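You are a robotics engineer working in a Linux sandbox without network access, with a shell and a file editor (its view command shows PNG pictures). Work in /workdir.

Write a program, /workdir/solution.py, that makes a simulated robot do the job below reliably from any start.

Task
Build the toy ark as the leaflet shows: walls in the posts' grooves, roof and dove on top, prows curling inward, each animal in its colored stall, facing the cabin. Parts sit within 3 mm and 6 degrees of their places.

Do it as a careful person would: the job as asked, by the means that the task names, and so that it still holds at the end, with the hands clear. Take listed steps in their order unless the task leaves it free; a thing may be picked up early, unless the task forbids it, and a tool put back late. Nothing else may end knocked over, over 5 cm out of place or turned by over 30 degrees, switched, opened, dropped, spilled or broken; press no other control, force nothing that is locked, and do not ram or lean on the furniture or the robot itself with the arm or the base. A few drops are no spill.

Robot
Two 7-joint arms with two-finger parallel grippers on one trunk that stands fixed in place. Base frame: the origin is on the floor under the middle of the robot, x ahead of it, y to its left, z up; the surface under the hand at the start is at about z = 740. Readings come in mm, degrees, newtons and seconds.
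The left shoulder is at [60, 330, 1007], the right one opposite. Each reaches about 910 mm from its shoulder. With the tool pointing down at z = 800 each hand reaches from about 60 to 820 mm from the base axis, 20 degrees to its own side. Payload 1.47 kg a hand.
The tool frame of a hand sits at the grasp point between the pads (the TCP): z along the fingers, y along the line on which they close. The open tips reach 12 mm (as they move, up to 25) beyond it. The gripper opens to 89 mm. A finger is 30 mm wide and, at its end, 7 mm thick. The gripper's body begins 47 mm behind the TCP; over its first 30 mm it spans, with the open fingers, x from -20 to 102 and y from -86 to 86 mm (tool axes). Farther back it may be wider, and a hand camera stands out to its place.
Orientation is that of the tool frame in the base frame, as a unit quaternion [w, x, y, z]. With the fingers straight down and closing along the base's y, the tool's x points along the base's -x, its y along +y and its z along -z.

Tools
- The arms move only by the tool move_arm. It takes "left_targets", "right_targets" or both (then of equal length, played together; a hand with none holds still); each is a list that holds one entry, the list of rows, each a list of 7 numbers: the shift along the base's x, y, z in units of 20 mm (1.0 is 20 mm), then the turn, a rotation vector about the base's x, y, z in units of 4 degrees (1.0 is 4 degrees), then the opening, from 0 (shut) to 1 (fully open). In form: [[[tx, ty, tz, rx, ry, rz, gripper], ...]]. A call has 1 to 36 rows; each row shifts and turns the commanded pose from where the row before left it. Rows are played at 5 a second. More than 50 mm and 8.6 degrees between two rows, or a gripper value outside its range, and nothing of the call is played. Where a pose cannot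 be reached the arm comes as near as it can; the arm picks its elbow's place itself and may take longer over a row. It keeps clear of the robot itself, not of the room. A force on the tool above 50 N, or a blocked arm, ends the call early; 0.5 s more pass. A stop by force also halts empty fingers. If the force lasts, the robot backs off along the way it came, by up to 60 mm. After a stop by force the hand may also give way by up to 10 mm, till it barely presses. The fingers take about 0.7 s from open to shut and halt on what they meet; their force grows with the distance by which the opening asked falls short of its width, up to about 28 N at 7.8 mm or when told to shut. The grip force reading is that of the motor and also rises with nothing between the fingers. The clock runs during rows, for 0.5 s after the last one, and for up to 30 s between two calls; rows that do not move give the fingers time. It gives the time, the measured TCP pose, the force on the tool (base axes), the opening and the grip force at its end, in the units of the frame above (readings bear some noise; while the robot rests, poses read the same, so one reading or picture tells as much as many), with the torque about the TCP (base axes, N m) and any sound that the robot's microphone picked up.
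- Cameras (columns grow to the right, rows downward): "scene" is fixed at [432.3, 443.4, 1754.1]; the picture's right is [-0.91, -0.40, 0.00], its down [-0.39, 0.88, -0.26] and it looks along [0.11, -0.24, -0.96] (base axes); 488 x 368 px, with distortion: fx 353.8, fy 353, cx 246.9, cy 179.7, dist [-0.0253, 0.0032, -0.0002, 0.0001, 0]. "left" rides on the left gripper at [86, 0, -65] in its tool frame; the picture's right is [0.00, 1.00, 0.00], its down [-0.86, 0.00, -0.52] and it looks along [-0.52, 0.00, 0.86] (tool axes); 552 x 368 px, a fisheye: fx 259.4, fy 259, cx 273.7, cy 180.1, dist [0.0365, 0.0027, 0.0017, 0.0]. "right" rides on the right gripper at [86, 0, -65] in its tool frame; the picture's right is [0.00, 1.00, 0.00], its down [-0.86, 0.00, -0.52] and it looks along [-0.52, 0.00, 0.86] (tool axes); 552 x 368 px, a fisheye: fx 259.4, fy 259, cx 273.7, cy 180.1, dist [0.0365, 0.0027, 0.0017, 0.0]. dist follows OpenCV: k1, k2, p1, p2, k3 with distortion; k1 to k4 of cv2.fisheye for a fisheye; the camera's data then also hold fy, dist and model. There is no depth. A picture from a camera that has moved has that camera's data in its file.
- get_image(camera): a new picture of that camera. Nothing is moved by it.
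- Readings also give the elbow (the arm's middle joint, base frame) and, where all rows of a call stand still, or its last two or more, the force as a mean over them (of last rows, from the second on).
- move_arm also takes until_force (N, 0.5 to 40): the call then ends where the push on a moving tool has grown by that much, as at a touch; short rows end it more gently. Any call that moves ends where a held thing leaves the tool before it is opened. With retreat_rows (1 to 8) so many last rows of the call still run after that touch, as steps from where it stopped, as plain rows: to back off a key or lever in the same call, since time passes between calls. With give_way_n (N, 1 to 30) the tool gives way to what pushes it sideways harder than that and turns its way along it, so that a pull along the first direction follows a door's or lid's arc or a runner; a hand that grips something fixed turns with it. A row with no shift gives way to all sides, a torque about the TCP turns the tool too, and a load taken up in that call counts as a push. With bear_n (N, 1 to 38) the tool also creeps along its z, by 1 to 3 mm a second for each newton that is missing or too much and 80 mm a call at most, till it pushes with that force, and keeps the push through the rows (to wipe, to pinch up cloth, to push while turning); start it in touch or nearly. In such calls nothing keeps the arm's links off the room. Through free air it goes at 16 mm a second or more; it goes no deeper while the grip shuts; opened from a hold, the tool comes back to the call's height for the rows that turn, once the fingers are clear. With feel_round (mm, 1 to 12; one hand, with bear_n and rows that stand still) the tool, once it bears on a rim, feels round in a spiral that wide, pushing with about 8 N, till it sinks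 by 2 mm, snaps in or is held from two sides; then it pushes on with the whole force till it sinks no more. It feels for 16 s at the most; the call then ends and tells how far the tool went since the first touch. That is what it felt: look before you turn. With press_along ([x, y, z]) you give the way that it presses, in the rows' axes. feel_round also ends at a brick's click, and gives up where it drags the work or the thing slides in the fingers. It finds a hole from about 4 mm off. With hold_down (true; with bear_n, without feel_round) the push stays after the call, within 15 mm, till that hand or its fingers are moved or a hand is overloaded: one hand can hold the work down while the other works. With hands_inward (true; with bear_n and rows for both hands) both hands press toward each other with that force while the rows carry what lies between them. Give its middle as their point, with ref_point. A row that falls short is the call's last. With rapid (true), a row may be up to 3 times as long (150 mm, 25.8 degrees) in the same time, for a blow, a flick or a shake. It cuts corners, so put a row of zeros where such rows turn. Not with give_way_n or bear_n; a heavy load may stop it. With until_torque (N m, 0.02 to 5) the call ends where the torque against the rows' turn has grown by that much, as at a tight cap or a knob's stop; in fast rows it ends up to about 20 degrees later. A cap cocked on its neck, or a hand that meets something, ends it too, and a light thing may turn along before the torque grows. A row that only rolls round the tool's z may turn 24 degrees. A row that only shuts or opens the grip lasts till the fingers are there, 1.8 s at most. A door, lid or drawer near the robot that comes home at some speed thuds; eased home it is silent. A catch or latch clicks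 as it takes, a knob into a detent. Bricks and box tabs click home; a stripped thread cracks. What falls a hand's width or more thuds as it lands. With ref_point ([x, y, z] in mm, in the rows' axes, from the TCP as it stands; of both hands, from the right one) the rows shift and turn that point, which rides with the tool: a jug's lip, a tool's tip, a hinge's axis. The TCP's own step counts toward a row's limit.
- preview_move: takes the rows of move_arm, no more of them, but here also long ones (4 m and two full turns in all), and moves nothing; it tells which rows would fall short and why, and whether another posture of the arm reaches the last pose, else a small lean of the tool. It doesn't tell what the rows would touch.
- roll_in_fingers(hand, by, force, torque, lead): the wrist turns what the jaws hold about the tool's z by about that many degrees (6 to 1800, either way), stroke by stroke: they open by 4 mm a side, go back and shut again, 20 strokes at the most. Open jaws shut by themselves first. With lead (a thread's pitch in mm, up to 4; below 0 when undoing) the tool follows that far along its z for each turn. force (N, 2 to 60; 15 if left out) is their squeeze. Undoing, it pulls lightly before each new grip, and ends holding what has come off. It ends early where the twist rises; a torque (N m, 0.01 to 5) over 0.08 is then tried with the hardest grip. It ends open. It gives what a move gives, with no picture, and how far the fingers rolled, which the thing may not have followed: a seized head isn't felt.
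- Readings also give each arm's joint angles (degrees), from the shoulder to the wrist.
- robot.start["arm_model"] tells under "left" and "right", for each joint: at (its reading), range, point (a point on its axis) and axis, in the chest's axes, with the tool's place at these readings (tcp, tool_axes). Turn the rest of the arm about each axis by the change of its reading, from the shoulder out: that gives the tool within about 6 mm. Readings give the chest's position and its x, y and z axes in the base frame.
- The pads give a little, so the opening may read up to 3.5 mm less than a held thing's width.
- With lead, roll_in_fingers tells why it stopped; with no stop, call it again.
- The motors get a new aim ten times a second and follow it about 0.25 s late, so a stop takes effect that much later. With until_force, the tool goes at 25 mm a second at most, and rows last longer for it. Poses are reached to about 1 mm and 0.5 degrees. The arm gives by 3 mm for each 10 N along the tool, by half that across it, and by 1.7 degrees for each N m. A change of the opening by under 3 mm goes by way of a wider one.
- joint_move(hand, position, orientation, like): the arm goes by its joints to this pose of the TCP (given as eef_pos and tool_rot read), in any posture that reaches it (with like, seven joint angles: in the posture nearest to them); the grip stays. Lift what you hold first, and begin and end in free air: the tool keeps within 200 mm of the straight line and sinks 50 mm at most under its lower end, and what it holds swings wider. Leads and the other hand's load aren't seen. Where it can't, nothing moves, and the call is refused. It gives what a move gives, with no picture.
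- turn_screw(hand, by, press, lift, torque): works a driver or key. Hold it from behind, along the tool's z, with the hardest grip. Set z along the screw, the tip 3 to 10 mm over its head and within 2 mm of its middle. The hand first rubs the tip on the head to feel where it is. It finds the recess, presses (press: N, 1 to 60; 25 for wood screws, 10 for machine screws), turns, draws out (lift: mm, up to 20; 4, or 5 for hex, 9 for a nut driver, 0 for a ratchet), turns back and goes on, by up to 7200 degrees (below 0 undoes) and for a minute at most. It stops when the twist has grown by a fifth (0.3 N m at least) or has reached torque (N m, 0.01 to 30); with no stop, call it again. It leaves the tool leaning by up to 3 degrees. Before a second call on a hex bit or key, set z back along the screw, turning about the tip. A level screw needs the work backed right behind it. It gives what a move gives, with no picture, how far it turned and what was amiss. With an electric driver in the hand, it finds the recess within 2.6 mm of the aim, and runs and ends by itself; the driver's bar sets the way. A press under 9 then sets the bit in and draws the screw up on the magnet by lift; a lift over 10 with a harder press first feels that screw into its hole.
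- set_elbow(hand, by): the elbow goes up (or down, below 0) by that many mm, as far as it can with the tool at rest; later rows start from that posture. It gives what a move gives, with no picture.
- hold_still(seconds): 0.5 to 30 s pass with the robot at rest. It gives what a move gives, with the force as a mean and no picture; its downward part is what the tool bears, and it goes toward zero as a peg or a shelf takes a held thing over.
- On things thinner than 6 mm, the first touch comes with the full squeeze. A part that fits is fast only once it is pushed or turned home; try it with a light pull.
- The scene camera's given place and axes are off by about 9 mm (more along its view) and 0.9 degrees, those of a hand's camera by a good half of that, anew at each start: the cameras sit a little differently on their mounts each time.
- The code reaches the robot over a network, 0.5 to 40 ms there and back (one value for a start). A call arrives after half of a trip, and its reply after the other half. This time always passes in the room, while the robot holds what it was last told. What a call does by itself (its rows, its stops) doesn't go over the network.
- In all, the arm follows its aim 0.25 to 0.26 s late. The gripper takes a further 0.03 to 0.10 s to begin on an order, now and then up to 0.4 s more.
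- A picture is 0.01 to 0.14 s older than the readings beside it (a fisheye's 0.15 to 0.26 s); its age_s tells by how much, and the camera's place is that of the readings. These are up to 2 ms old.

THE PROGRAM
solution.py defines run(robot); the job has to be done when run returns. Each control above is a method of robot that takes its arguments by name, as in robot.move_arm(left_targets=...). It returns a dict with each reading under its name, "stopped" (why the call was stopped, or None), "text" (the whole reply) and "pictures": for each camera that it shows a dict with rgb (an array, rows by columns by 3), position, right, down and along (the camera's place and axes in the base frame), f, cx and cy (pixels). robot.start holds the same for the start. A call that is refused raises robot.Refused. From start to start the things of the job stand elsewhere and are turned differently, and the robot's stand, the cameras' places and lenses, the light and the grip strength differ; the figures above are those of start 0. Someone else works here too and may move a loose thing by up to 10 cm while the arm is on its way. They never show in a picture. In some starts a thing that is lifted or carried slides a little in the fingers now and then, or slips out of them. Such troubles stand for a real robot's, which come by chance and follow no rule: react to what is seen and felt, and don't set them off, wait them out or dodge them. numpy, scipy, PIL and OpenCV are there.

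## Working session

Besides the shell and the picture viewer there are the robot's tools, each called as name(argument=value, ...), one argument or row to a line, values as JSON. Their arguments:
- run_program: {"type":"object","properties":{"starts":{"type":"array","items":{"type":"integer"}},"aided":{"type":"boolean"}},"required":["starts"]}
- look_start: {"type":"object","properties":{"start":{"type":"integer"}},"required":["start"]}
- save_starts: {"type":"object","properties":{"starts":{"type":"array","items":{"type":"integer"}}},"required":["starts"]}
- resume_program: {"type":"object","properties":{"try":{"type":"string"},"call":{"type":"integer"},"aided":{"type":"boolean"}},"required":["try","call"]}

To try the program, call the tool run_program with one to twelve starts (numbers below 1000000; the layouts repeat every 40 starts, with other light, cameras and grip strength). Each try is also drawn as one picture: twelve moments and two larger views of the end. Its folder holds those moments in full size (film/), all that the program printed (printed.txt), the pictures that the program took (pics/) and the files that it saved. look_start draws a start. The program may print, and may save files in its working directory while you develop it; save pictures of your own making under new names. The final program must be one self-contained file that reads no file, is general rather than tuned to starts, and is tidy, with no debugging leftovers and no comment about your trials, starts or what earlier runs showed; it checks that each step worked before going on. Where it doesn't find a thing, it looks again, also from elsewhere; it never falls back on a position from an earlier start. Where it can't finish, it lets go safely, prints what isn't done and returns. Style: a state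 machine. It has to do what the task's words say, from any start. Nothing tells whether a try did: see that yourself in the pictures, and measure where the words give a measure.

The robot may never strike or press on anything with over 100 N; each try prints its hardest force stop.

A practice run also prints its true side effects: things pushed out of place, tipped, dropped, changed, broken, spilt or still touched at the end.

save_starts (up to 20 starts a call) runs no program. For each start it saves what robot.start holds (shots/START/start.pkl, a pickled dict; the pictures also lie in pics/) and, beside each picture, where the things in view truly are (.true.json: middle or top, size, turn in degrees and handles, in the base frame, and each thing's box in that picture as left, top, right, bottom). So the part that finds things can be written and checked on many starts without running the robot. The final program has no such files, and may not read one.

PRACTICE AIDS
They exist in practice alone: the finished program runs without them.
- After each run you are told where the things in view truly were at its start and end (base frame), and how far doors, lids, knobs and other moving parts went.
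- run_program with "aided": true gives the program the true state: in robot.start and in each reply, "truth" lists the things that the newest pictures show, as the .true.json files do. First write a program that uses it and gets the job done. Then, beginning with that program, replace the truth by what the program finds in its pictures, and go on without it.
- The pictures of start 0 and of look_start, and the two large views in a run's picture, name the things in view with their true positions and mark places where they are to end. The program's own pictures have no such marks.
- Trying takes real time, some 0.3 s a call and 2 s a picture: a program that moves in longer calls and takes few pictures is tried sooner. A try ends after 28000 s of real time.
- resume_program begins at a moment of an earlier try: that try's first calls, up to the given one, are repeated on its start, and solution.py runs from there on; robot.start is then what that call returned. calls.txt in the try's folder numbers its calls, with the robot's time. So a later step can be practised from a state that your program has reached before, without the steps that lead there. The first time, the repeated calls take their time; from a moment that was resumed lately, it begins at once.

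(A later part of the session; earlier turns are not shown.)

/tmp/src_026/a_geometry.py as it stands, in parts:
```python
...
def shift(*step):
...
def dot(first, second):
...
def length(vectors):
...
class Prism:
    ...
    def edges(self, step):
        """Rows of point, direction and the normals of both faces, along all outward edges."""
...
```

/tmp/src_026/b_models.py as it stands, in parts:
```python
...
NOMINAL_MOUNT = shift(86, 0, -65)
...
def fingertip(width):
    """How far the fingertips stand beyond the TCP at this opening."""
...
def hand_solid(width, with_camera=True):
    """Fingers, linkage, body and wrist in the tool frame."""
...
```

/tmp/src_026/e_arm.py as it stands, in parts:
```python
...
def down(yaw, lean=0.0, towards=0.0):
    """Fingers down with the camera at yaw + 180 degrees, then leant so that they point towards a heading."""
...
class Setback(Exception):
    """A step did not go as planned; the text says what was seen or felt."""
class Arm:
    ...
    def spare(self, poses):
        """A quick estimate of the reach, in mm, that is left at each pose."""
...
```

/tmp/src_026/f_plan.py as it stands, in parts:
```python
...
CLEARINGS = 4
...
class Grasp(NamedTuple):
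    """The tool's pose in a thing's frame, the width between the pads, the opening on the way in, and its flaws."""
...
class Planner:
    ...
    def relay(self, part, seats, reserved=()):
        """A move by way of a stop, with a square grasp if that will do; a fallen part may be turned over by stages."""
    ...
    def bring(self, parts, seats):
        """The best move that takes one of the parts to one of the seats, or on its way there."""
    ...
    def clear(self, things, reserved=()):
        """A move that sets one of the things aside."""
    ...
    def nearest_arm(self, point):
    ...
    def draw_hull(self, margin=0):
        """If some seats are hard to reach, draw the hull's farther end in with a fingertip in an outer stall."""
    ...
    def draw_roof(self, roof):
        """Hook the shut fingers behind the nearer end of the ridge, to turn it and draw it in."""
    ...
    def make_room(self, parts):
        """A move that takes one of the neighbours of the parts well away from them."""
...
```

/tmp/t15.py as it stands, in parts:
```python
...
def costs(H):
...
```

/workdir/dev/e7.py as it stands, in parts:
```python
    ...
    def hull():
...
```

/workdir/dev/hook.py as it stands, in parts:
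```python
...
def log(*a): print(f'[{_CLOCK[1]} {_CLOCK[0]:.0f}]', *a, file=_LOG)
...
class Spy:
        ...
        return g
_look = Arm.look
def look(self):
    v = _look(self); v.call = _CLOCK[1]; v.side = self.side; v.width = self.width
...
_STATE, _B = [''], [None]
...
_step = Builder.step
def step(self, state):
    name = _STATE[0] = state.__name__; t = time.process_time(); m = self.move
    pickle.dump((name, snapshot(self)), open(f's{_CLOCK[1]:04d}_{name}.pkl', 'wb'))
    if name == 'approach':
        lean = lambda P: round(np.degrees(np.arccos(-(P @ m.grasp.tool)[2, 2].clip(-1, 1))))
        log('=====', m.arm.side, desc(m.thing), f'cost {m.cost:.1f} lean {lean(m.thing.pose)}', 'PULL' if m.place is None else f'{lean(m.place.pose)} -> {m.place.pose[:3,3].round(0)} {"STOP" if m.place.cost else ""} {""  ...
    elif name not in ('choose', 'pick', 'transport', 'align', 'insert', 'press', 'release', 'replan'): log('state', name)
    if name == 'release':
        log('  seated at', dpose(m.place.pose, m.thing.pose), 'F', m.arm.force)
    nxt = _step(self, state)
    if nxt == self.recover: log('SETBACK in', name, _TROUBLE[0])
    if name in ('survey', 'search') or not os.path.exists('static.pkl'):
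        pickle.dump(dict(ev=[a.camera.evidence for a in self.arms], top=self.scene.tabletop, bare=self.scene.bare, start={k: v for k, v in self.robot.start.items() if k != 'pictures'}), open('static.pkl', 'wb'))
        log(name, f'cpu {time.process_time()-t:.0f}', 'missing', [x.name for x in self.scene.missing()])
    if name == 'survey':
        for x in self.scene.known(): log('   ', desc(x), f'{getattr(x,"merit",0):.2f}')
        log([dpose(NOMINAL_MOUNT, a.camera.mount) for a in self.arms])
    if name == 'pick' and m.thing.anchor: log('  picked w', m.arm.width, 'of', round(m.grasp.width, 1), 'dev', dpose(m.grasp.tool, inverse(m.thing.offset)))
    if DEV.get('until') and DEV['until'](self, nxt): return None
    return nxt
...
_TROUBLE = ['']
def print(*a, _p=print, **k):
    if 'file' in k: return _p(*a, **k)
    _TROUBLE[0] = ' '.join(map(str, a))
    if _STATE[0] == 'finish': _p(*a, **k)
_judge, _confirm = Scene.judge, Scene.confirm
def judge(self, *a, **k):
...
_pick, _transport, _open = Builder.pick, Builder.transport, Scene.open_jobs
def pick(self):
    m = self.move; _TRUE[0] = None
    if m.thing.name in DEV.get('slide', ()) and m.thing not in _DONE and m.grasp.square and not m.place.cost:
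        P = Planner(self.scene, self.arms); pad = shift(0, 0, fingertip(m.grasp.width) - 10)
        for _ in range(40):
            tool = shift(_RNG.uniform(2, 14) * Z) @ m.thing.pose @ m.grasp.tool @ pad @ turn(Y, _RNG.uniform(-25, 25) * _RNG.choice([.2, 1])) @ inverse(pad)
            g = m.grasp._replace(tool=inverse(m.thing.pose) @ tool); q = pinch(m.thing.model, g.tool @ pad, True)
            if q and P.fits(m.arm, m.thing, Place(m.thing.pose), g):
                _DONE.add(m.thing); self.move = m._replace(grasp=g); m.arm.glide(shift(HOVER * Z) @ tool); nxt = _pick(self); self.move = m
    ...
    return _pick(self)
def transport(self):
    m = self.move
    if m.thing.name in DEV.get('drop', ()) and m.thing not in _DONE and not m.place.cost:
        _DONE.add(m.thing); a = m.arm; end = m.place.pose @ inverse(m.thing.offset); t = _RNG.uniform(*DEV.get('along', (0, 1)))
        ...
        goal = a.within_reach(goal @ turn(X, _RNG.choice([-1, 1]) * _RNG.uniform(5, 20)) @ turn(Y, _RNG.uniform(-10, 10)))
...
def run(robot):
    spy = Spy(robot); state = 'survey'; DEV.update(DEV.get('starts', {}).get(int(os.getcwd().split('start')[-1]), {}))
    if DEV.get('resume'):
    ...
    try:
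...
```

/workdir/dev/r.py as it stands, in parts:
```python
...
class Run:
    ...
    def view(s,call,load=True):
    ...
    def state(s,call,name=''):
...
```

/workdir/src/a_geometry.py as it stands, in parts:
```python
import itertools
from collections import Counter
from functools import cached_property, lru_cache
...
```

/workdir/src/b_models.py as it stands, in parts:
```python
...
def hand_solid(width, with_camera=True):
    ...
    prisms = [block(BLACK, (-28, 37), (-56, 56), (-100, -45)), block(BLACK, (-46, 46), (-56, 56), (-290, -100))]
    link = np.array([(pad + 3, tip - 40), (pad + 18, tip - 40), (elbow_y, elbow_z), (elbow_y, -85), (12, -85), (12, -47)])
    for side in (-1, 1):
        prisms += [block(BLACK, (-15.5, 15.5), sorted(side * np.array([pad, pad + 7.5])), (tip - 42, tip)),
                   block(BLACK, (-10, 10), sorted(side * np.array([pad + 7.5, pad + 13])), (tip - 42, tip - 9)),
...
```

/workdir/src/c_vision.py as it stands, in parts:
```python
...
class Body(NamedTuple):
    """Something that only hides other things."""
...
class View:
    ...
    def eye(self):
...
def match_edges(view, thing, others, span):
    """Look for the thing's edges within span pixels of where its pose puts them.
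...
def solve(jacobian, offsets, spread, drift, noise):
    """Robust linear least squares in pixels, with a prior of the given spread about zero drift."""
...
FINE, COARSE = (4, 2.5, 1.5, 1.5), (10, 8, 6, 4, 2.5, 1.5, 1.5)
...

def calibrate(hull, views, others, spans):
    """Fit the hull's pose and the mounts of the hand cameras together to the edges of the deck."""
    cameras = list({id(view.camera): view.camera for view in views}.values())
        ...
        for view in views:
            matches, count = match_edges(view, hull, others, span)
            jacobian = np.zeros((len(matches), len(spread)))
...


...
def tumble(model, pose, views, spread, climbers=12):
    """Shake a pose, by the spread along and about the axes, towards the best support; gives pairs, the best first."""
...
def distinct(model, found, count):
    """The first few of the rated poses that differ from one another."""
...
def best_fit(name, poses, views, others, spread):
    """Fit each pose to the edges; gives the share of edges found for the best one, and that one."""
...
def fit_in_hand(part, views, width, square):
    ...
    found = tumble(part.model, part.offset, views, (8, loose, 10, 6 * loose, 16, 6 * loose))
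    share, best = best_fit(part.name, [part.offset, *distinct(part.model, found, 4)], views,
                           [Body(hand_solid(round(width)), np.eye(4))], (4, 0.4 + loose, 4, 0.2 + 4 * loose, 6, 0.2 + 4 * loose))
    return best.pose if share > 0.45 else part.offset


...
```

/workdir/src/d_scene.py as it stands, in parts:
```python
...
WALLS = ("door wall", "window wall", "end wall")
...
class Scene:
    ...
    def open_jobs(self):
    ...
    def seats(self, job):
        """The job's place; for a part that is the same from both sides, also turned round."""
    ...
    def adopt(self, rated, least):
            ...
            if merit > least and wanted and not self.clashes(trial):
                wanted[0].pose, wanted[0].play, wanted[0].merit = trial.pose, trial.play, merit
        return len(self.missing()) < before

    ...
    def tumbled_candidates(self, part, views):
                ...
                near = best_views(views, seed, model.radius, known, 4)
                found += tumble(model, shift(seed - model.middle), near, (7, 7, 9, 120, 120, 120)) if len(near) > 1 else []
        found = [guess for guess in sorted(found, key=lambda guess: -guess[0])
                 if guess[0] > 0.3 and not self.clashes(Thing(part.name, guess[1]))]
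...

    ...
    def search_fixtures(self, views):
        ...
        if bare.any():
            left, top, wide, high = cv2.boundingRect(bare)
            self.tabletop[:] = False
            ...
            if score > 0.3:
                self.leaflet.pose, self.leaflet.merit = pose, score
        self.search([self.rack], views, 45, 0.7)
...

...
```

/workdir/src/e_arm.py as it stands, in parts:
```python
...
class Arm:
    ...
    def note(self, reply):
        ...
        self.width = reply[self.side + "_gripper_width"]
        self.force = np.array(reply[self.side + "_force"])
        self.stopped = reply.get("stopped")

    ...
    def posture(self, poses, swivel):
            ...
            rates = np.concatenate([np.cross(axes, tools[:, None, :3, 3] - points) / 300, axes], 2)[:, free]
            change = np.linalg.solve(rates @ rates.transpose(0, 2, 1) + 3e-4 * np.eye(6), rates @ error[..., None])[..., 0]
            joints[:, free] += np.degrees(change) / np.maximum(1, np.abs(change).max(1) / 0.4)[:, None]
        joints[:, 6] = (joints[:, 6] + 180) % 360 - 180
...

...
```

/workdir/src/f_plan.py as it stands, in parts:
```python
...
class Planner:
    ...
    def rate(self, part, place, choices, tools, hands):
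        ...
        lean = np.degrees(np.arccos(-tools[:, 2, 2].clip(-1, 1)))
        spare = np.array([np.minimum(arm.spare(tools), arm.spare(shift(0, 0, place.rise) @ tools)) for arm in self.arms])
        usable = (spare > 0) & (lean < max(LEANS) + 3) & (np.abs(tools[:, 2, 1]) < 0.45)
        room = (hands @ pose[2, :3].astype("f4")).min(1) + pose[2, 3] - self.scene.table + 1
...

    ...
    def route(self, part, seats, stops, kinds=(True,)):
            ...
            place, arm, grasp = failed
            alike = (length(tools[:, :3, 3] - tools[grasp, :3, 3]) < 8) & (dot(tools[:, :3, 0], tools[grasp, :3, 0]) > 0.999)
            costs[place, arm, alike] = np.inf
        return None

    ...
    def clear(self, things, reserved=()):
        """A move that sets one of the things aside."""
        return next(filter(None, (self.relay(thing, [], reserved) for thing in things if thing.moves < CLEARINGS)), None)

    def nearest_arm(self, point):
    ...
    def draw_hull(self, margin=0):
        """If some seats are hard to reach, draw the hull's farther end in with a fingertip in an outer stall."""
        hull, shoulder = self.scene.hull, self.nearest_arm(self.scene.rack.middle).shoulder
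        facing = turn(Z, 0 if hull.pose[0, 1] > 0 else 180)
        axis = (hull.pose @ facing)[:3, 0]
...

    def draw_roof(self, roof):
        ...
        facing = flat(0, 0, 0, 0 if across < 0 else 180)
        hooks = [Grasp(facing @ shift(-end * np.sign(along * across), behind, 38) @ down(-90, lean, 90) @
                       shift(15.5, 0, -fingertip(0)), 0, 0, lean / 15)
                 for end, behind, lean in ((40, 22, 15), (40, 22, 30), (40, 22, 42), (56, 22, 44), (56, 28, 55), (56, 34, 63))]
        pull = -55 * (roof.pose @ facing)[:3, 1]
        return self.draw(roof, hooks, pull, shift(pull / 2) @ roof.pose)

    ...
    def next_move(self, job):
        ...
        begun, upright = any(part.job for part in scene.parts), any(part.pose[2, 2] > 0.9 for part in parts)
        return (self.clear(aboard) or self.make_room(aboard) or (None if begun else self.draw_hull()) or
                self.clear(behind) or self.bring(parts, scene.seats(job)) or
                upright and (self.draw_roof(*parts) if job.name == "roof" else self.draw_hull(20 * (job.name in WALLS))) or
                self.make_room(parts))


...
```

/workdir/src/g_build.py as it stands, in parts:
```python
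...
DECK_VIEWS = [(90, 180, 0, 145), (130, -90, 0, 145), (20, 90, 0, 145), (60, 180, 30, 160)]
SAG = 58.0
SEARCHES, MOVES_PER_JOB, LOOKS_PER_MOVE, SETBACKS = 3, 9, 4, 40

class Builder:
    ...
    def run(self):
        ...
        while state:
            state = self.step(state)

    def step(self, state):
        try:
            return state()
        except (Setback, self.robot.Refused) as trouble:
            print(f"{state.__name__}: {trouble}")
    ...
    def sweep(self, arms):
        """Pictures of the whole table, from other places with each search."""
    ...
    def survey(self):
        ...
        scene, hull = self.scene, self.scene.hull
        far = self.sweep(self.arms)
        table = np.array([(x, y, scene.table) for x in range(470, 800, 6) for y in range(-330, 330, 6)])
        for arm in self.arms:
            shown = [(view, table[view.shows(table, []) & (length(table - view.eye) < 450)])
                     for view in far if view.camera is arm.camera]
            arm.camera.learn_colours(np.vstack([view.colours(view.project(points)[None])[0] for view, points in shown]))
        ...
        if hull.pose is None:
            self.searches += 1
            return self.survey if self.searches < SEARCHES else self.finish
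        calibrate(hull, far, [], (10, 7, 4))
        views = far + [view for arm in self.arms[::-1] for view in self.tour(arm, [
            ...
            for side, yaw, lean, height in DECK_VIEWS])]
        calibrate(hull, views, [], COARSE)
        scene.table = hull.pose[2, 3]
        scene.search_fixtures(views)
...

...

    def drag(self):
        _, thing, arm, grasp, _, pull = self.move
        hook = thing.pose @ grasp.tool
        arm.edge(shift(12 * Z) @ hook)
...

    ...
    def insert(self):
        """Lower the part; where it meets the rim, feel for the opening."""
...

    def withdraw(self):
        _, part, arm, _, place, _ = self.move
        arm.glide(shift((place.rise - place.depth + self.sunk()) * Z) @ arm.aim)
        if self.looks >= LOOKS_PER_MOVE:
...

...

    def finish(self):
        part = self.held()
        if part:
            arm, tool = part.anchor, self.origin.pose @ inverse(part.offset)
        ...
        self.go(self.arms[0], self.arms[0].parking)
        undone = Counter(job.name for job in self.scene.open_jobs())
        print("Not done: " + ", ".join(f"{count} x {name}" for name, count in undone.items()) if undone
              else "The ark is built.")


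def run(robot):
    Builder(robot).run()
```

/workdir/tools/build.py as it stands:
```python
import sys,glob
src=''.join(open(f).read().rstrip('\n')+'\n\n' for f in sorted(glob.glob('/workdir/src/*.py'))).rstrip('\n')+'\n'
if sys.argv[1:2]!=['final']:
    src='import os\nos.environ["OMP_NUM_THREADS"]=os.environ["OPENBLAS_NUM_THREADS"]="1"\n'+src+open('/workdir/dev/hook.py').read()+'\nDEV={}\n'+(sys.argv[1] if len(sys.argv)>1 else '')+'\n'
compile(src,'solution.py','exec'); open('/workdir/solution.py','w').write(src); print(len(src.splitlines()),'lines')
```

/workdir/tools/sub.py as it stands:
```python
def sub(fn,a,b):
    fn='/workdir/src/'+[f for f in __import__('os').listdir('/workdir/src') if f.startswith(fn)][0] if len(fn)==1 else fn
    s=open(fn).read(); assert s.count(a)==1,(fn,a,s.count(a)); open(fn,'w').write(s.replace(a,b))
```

```bash
cd /workdir; cat > /tmp/c1.py <<'E'
import sys; sys.path.insert(0,'/workdir/dev')
from r import *
for name in sys.argv[1:]:
    R=Run(name); cs=[c for c in R.calls if c<=78]; views=[R.view(c,False) for c in cs]; R.state(78,'choose'); h=R.S.hull; p=h.pose
    s=calibrate(h,views,[],COARSE)
    out=[]
    for d in ((0,15,0),(30,0,0),(50,60,0)):
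        R.state(78,'choose')
        for a in R.b.arms: a.camera.mount=NOMINAL_MOUNT
        tools=[v.tool for v in views]
        for v in views[12:]: v.tool=shift(*d)@v.tool
        calibrate(h,views[:12],[],(10,7,4)); out.append(round(calibrate(h,views,[],COARSE),2))
        for v,t in zip(views,tools): v.tool=t
    print(name,len(views),round(s,2),out,flush=True)
E
(python /tmp/c1.py 026_start{44,50,52,53,54,55} 024_start{0,1,5} > /tmp/o1 &  python /tmp/c1.py 026_start{56,58,59,60,61,63} 024_start{6,31,39} > /tmp/o2; wait); cat /tmp/o1 /tmp/o2
```

```text
026_start44 20 0.96 [np.float64(0.71), np.float64(0.58), np.float64(0.59)]
026_start50 20 0.95 [np.float64(0.71), np.float64(0.6), np.float64(0.62)]
026_start52 20 0.95 [np.float64(0.71), np.float64(0.58), np.float64(0.59)]
026_start53 20 0.92 [np.float64(0.69), np.float64(0.59), np.float64(0.6)]
026_start54 20 0.97 [np.float64(0.61), np.float64(0.58), np.float64(0.6)]
026_start55 20 0.97 [np.float64(0.69), np.float64(0.58), np.float64(0.58)]
024_start0 20 0.94 [np.float64(0.65), np.float64(0.55), np.float64(0.57)]
024_start1 20 0.84 [np.float64(0.48), np.float64(0.53), np.float64(0.52)]
024_start5 20 0.96 [np.float64(0.71), np.float64(0.6), np.float64(0.61)]
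026_start56 20 0.96 [np.float64(0.71), np.float64(0.6), np.float64(0.62)]
026_start58 20 0.94 [np.float64(0.66), np.float64(0.58), np.float64(0.62)]
026_start59 20 0.93 [np.float64(0.6), np.float64(0.58), np.float64(0.61)]
026_start60 20 0.94 [np.float64(0.7), np.float64(0.58), np.float64(0.58)]
026_start61 20 0.95 [np.float64(0.68), np.float64(0.56), np.float64(0.57)]
026_start63 20 0.96 [np.float64(0.69), np.float64(0.59), np.float64(0.61)]
024_start6 20 0.94 [np.float64(0.71), np.float64(0.59), np.float64(0.62)]
024_start31 20 0.97 [np.float64(0.66), np.float64(0.59), np.float64(0.59)]
024_start39 20 0.91 [np.float64(0.68), np.float64(0.57), np.float64(0.59)]
```

```bash
cd /workdir; cat > /tmp/e2.py <<'E'
exec(open('/workdir/tools/sub.py').read())
sub('a','import itertools\n','''"""Builds the toy ark: posts, walls, animals, prows, roof and dove.

Every part has a solid model, which is found in the hand cameras' pictures by its paint and fitted to its edges.
A planner picks an arm and a grasp that suit both the part's place and its seat; it sets a part down in between, or
draws the hull nearer, where no single move will do. Parts go in by touch. The state machine at the end of the file
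(Builder) checks each step by sight, grip width, force or depth, and takes a part up again if it is not in its seat.

Lengths are in mm and angles in degrees; a pose is a 4 x 4 matrix, in the base frame unless said otherwise.
"""
import itertools
''')
sub('b','''    link = np.array([(pad + 3, tip - 40), (pad + 18, tip - 40), (elbow_y, elbow_z), (elbow_y, -85), (12, -85), (12, -47)])
''','''    link = np.array([(pad + 3, tip - 40), (pad + 18, tip - 40), (elbow_y, elbow_z),
                     (elbow_y, -85), (12, -85), (12, -47)])
''')
sub('c','''    share, best = best_fit(part.name, [part.offset, *distinct(part.model, found, 4)], views,
                           [Body(hand_solid(round(width)), np.eye(4))], (4, 0.4 + loose, 4, 0.2 + 4 * loose, 6, 0.2 + 4 * loose))
''','''    hand, spread = Body(hand_solid(round(width)), np.eye(4)), (4, 0.4 + loose, 4, 0.2 + 4 * loose, 6, 0.2 + 4 * loose)
    share, best = best_fit(part.name, [part.offset, *distinct(part.model, found, 4)], views, [hand], spread)
''')
sub('c','''    """Fit the hull's pose and the mounts of the hand cameras together to the edges of the deck."""''','''    """Fit the hull's pose and the mounts of the hand cameras together to the deck; gives the share of edges found."""''')
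sub('c','def calibrate(hull, views, others, spans):','def calibrate(hull, views, spans):')
sub('c','match_edges(view, hull, others, span)','match_edges(view, hull, [], span)')
sub('d','''                found += tumble(model, shift(seed - model.middle), near, (7, 7, 9, 120, 120, 120)) if len(near) > 1 else []
''','''                if len(near) > 1:
                    found += tumble(model, shift(seed - model.middle), near, (7, 7, 9, 120, 120, 120))
''')
sub('d','wanted[0].pose, wanted[0].play, wanted[0].merit = trial.pose, trial.play, merit','wanted[0].pose, wanted[0].play = trial.pose, trial.play')
sub('d','self.leaflet.pose, self.leaflet.merit = pose, score','self.leaflet.pose = pose')
sub('d','left, top, wide, high = cv2','left, top, wide, _ = cv2')
sub('e','''            change = np.linalg.solve(rates @ rates.transpose(0, 2, 1) + 3e-4 * np.eye(6), rates @ error[..., None])[..., 0]
''','''            damped = rates @ rates.transpose(0, 2, 1) + 3e-4 * np.eye(6)
            change = np.linalg.solve(damped, rates @ error[..., None])[..., 0]
''')
sub('e','''        self.force = np.array(reply[self.side + "_force"])
''','')
sub('f','''        spare = np.array([np.minimum(arm.spare(tools), arm.spare(shift(0, 0, place.rise) @ tools)) for arm in self.arms])
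''','''        spare = np.array([np.minimum(arm.spare(tools), arm.spare(shift(place.rise * Z) @ tools)) for arm in self.arms])
''')
sub('f','''            alike = (length(tools[:, :3, 3] - tools[grasp, :3, 3]) < 8) & (dot(tools[:, :3, 0], tools[grasp, :3, 0]) > 0.999)
            costs[place, arm, alike] = np.inf
''','''            nearby = length(tools[:, :3, 3] - tools[grasp, :3, 3]) < 8
            costs[place, arm, nearby & (dot(tools[:, :3, 0], tools[grasp, :3, 0]) > 0.999)] = np.inf
''')
sub('f','''        return next(filter(None, (self.relay(thing, [], reserved) for thing in things if thing.moves < CLEARINGS)), None)
''','''        moves = (self.relay(thing, [], reserved) for thing in things if thing.moves < CLEARINGS)
        return next(filter(None, moves), None)
''')
sub('f','''        hooks = [Grasp(facing @ shift(-end * np.sign(along * across), behind, 38) @ down(-90, lean, 90) @
                       shift(15.5, 0, -fingertip(0)), 0, 0, lean / 15)
                 for end, behind, lean in ((40, 22, 15), (40, 22, 30), (40, 22, 42), (56, 22, 44), (56, 28, 55), (56, 34, 63))]
''','''        spots = (40, 22, 15), (40, 22, 30), (40, 22, 42), (56, 22, 44), (56, 28, 55), (56, 34, 63)
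        hooks = [Grasp(facing @ shift(-end * np.sign(along * across), behind, 38) @ down(-90, lean, 90) @
                       shift(15.5, 0, -fingertip(0)), 0, 0, lean / 15) for end, behind, lean in spots]
''')
sub('f','''        return (self.clear(aboard) or self.make_room(aboard) or (None if begun else self.draw_hull()) or
                self.clear(behind) or self.bring(parts, scene.seats(job)) or
                upright and (self.draw_roof(*parts) if job.name == "roof" else self.draw_hull(20 * (job.name in WALLS))) or
                self.make_room(parts))
''','''        move = (self.clear(aboard) or self.make_room(aboard) or (None if begun else self.draw_hull()) or
                self.clear(behind) or self.bring(parts, scene.seats(job)))
        if not move and upright:
            move = self.draw_roof(*parts) if job.name == "roof" else self.draw_hull(20 if job.name in WALLS else 0)
        return move or self.make_room(parts)
''')
sub('f','''        hull, shoulder = self.scene.hull, self.nearest_arm(self.scene.rack.middle).shoulder
''','''        hull, rack = self.scene.hull, self.scene.rack
        shoulder = self.nearest_arm((hull if rack.pose is None else rack).middle).shoulder
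''')
sub('g','SAG = 58.0\n','SAG = 62.0  # a move by the joints may sink 50 mm below its ends\n')
sub('g','''            state = self.step(state)

''','''            state = self.step(state)
        undone = Counter(job.name for job in self.scene.open_jobs())
        print("Not done: " + ", ".join(f"{count} x {name}" for name, count in undone.items()) if undone
              else "The ark is built.")

''')
sub('g','''        undone = Counter(job.name for job in self.scene.open_jobs())
        print("Not done: " + ", ".join(f"{count} x {name}" for name, count in undone.items()) if undone
              else "The ark is built.")


def run''','''

def run''')
sub('g','''    def step(self, state):
        try:
            return state()
        except (Setback, self.robot.Refused) as trouble:
''','''    def step(self, state):
        """Run one state; whatever goes wrong in it leads to recovery, and too much of that to the end."""
        try:
            return state()
        except Exception as trouble:
''')
sub('g','''        far = self.sweep(self.arms)
        table =''','''        hull.pose, far = None, self.sweep(self.arms)
        table =''')
sub('g','''        for arm in self.arms:
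            shown =''','''        for arm in self.arms:
            arm.camera.mount = NOMINAL_MOUNT
            shown =''')
sub('g','''            self.searches += 1
            return self.survey if self.searches < SEARCHES else self.finish
        calibrate(hull, far, [], (10, 7, 4))''','''            raise Setback("the hull is not seen")
        calibrate(hull, far, (10, 7, 4))''')
sub('g','''        calibrate(hull, views, [], COARSE)
''','''        if calibrate(hull, views, COARSE) < 0.76 - 0.1 * self.searches:
            raise Setback("the pictures of the hull do not agree")
''')
sub('g','''    def finish(self):
''','''    def finish(self):
        """Put back what is still held, and take both hands clear."""
''')
sub('g','''    def drag(self):
''','''    def drag(self):
        """Draw the thing nearer with a fingertip; it is then looked for afresh."""
''')
sub('g','''    def pick(self):
''','''    def pick(self):
        """Go down, shut the fingers, check the width between them, and lift."""
''')
sub('g','''    def transport(self):
''','''    def transport(self):
        """Carry the part to a point above its place."""
''')
sub('g','''    def withdraw(self):
''','''    def withdraw(self):
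        """Lift a part that did not go in, to measure it and try again."""
''')
h='/workdir/dev/hook.py'
sub(h,'''_look = Arm.look
''','''_note = Arm.note
def note(self, reply): _note(self, reply); self.force = np.array(reply[self.side + '_force'])
Arm.note = note
_look = Arm.look
''')
sub(h,'''    _TROUBLE[0] = ' '.join(map(str, a))
''','''    _TROUBLE[0] = ' '.join(map(str, a))
    if sys.exc_info()[0] and not isinstance(sys.exc_info()[1], (Setback, _B[0].robot.Refused)): log('CRASH', traceback.format_exc())
''')
sub(h,'''    spy = Spy(robot); state''','''    log('ENV', _ENV); spy = Spy(robot); state''')
sub('/workdir/tools/build.py',"""src='import os\\nos.environ[""","""src='import os,sys\\n_ENV=("numpy" in sys.modules,{k:v for k,v in os.environ.items() if "THREAD" in k})\\nos.environ[""")
E
python /tmp/e2.py; python /tmp/unused.py; awk 'length>120{print FILENAME": "FNR": "length}' src/*.py; python tools/build.py "DEV['until']=lambda b,n: _CLOCK[0]>2300"; cat dev/h.py | head -20; python dev/dry.py 31 17 3
```

```text
[]
attrs set()
2121 lines
import sys,pickle,time,json,glob,os
import numpy as np
np.set_printoptions(precision=2, suppress=True, linewidth=170)
for f in sorted(glob.glob('/workdir/src/*.py')): exec(compile(open(f).read(),f,'exec'))
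class Cam(Camera):
    def __init__(s,c=None): s.mount=NOMINAL_MOUNT@nudge(np.array(c if c is not None else [0.]*6))
CAL={35:{'left':[-4.22,-1.88,-0.59,-0.05,0.17,0.68],'right':[-3.77,-6.02,-3.12,-0.25,0.21,0.01]},26:{'left':[1.56,-0.22,-12.15,0.21,0.44,0.06],'right':[2.02,0.88,14.48,-0.25,-0.23,-0.17]}}
def TT(p,R):
    T=shift(p); T[:3,:3]=R; return T
def loadviews(run,cams=None):
    V=[]
    for side in('left','right'):
        fn=f'/workdir/runs/{run}/{side}.pkl'
        if not os.path.exists(fn): continue
        cam=cams[side] if cams else Cam()
        for e in pickle.load(open(fn,'rb')):
            v=View(e['pic'],TT(e['p'],e['R']),e['w'],cam); v.tag=e['tag']; v.side=side; v.e=e; V.append(v)
    return V
def save(fn,rgb): cv2.imwrite(fn,np.ascontiguousarray(rgb[...,::-1]))
def hcat(ims):
31 hull 716>697,14 n=23 32s >girL0/0(7) draw-hl14 draw-hr14 >sheR24/24(8) girR24/24(7) >proR12/12(11)@slot
17 hull 766>693,-13 n=20 31s draw-hl14 draw-hr14 draw-hl14 draw-hr14 draw-hl14 draw-hr14 winL45/45(6) proR45/45(8) draw-rr30
3 hull 728>659,-79 n=25 50s draw-hr14 draw-hl14 >girL0/0(7) draw-hr14 >sheR12/12(7) >sheR0/0(6) draw-hl14 draw-hr14 draw-hl14 >girR45/45(15)ROUGH >eleL24/24(8)
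```

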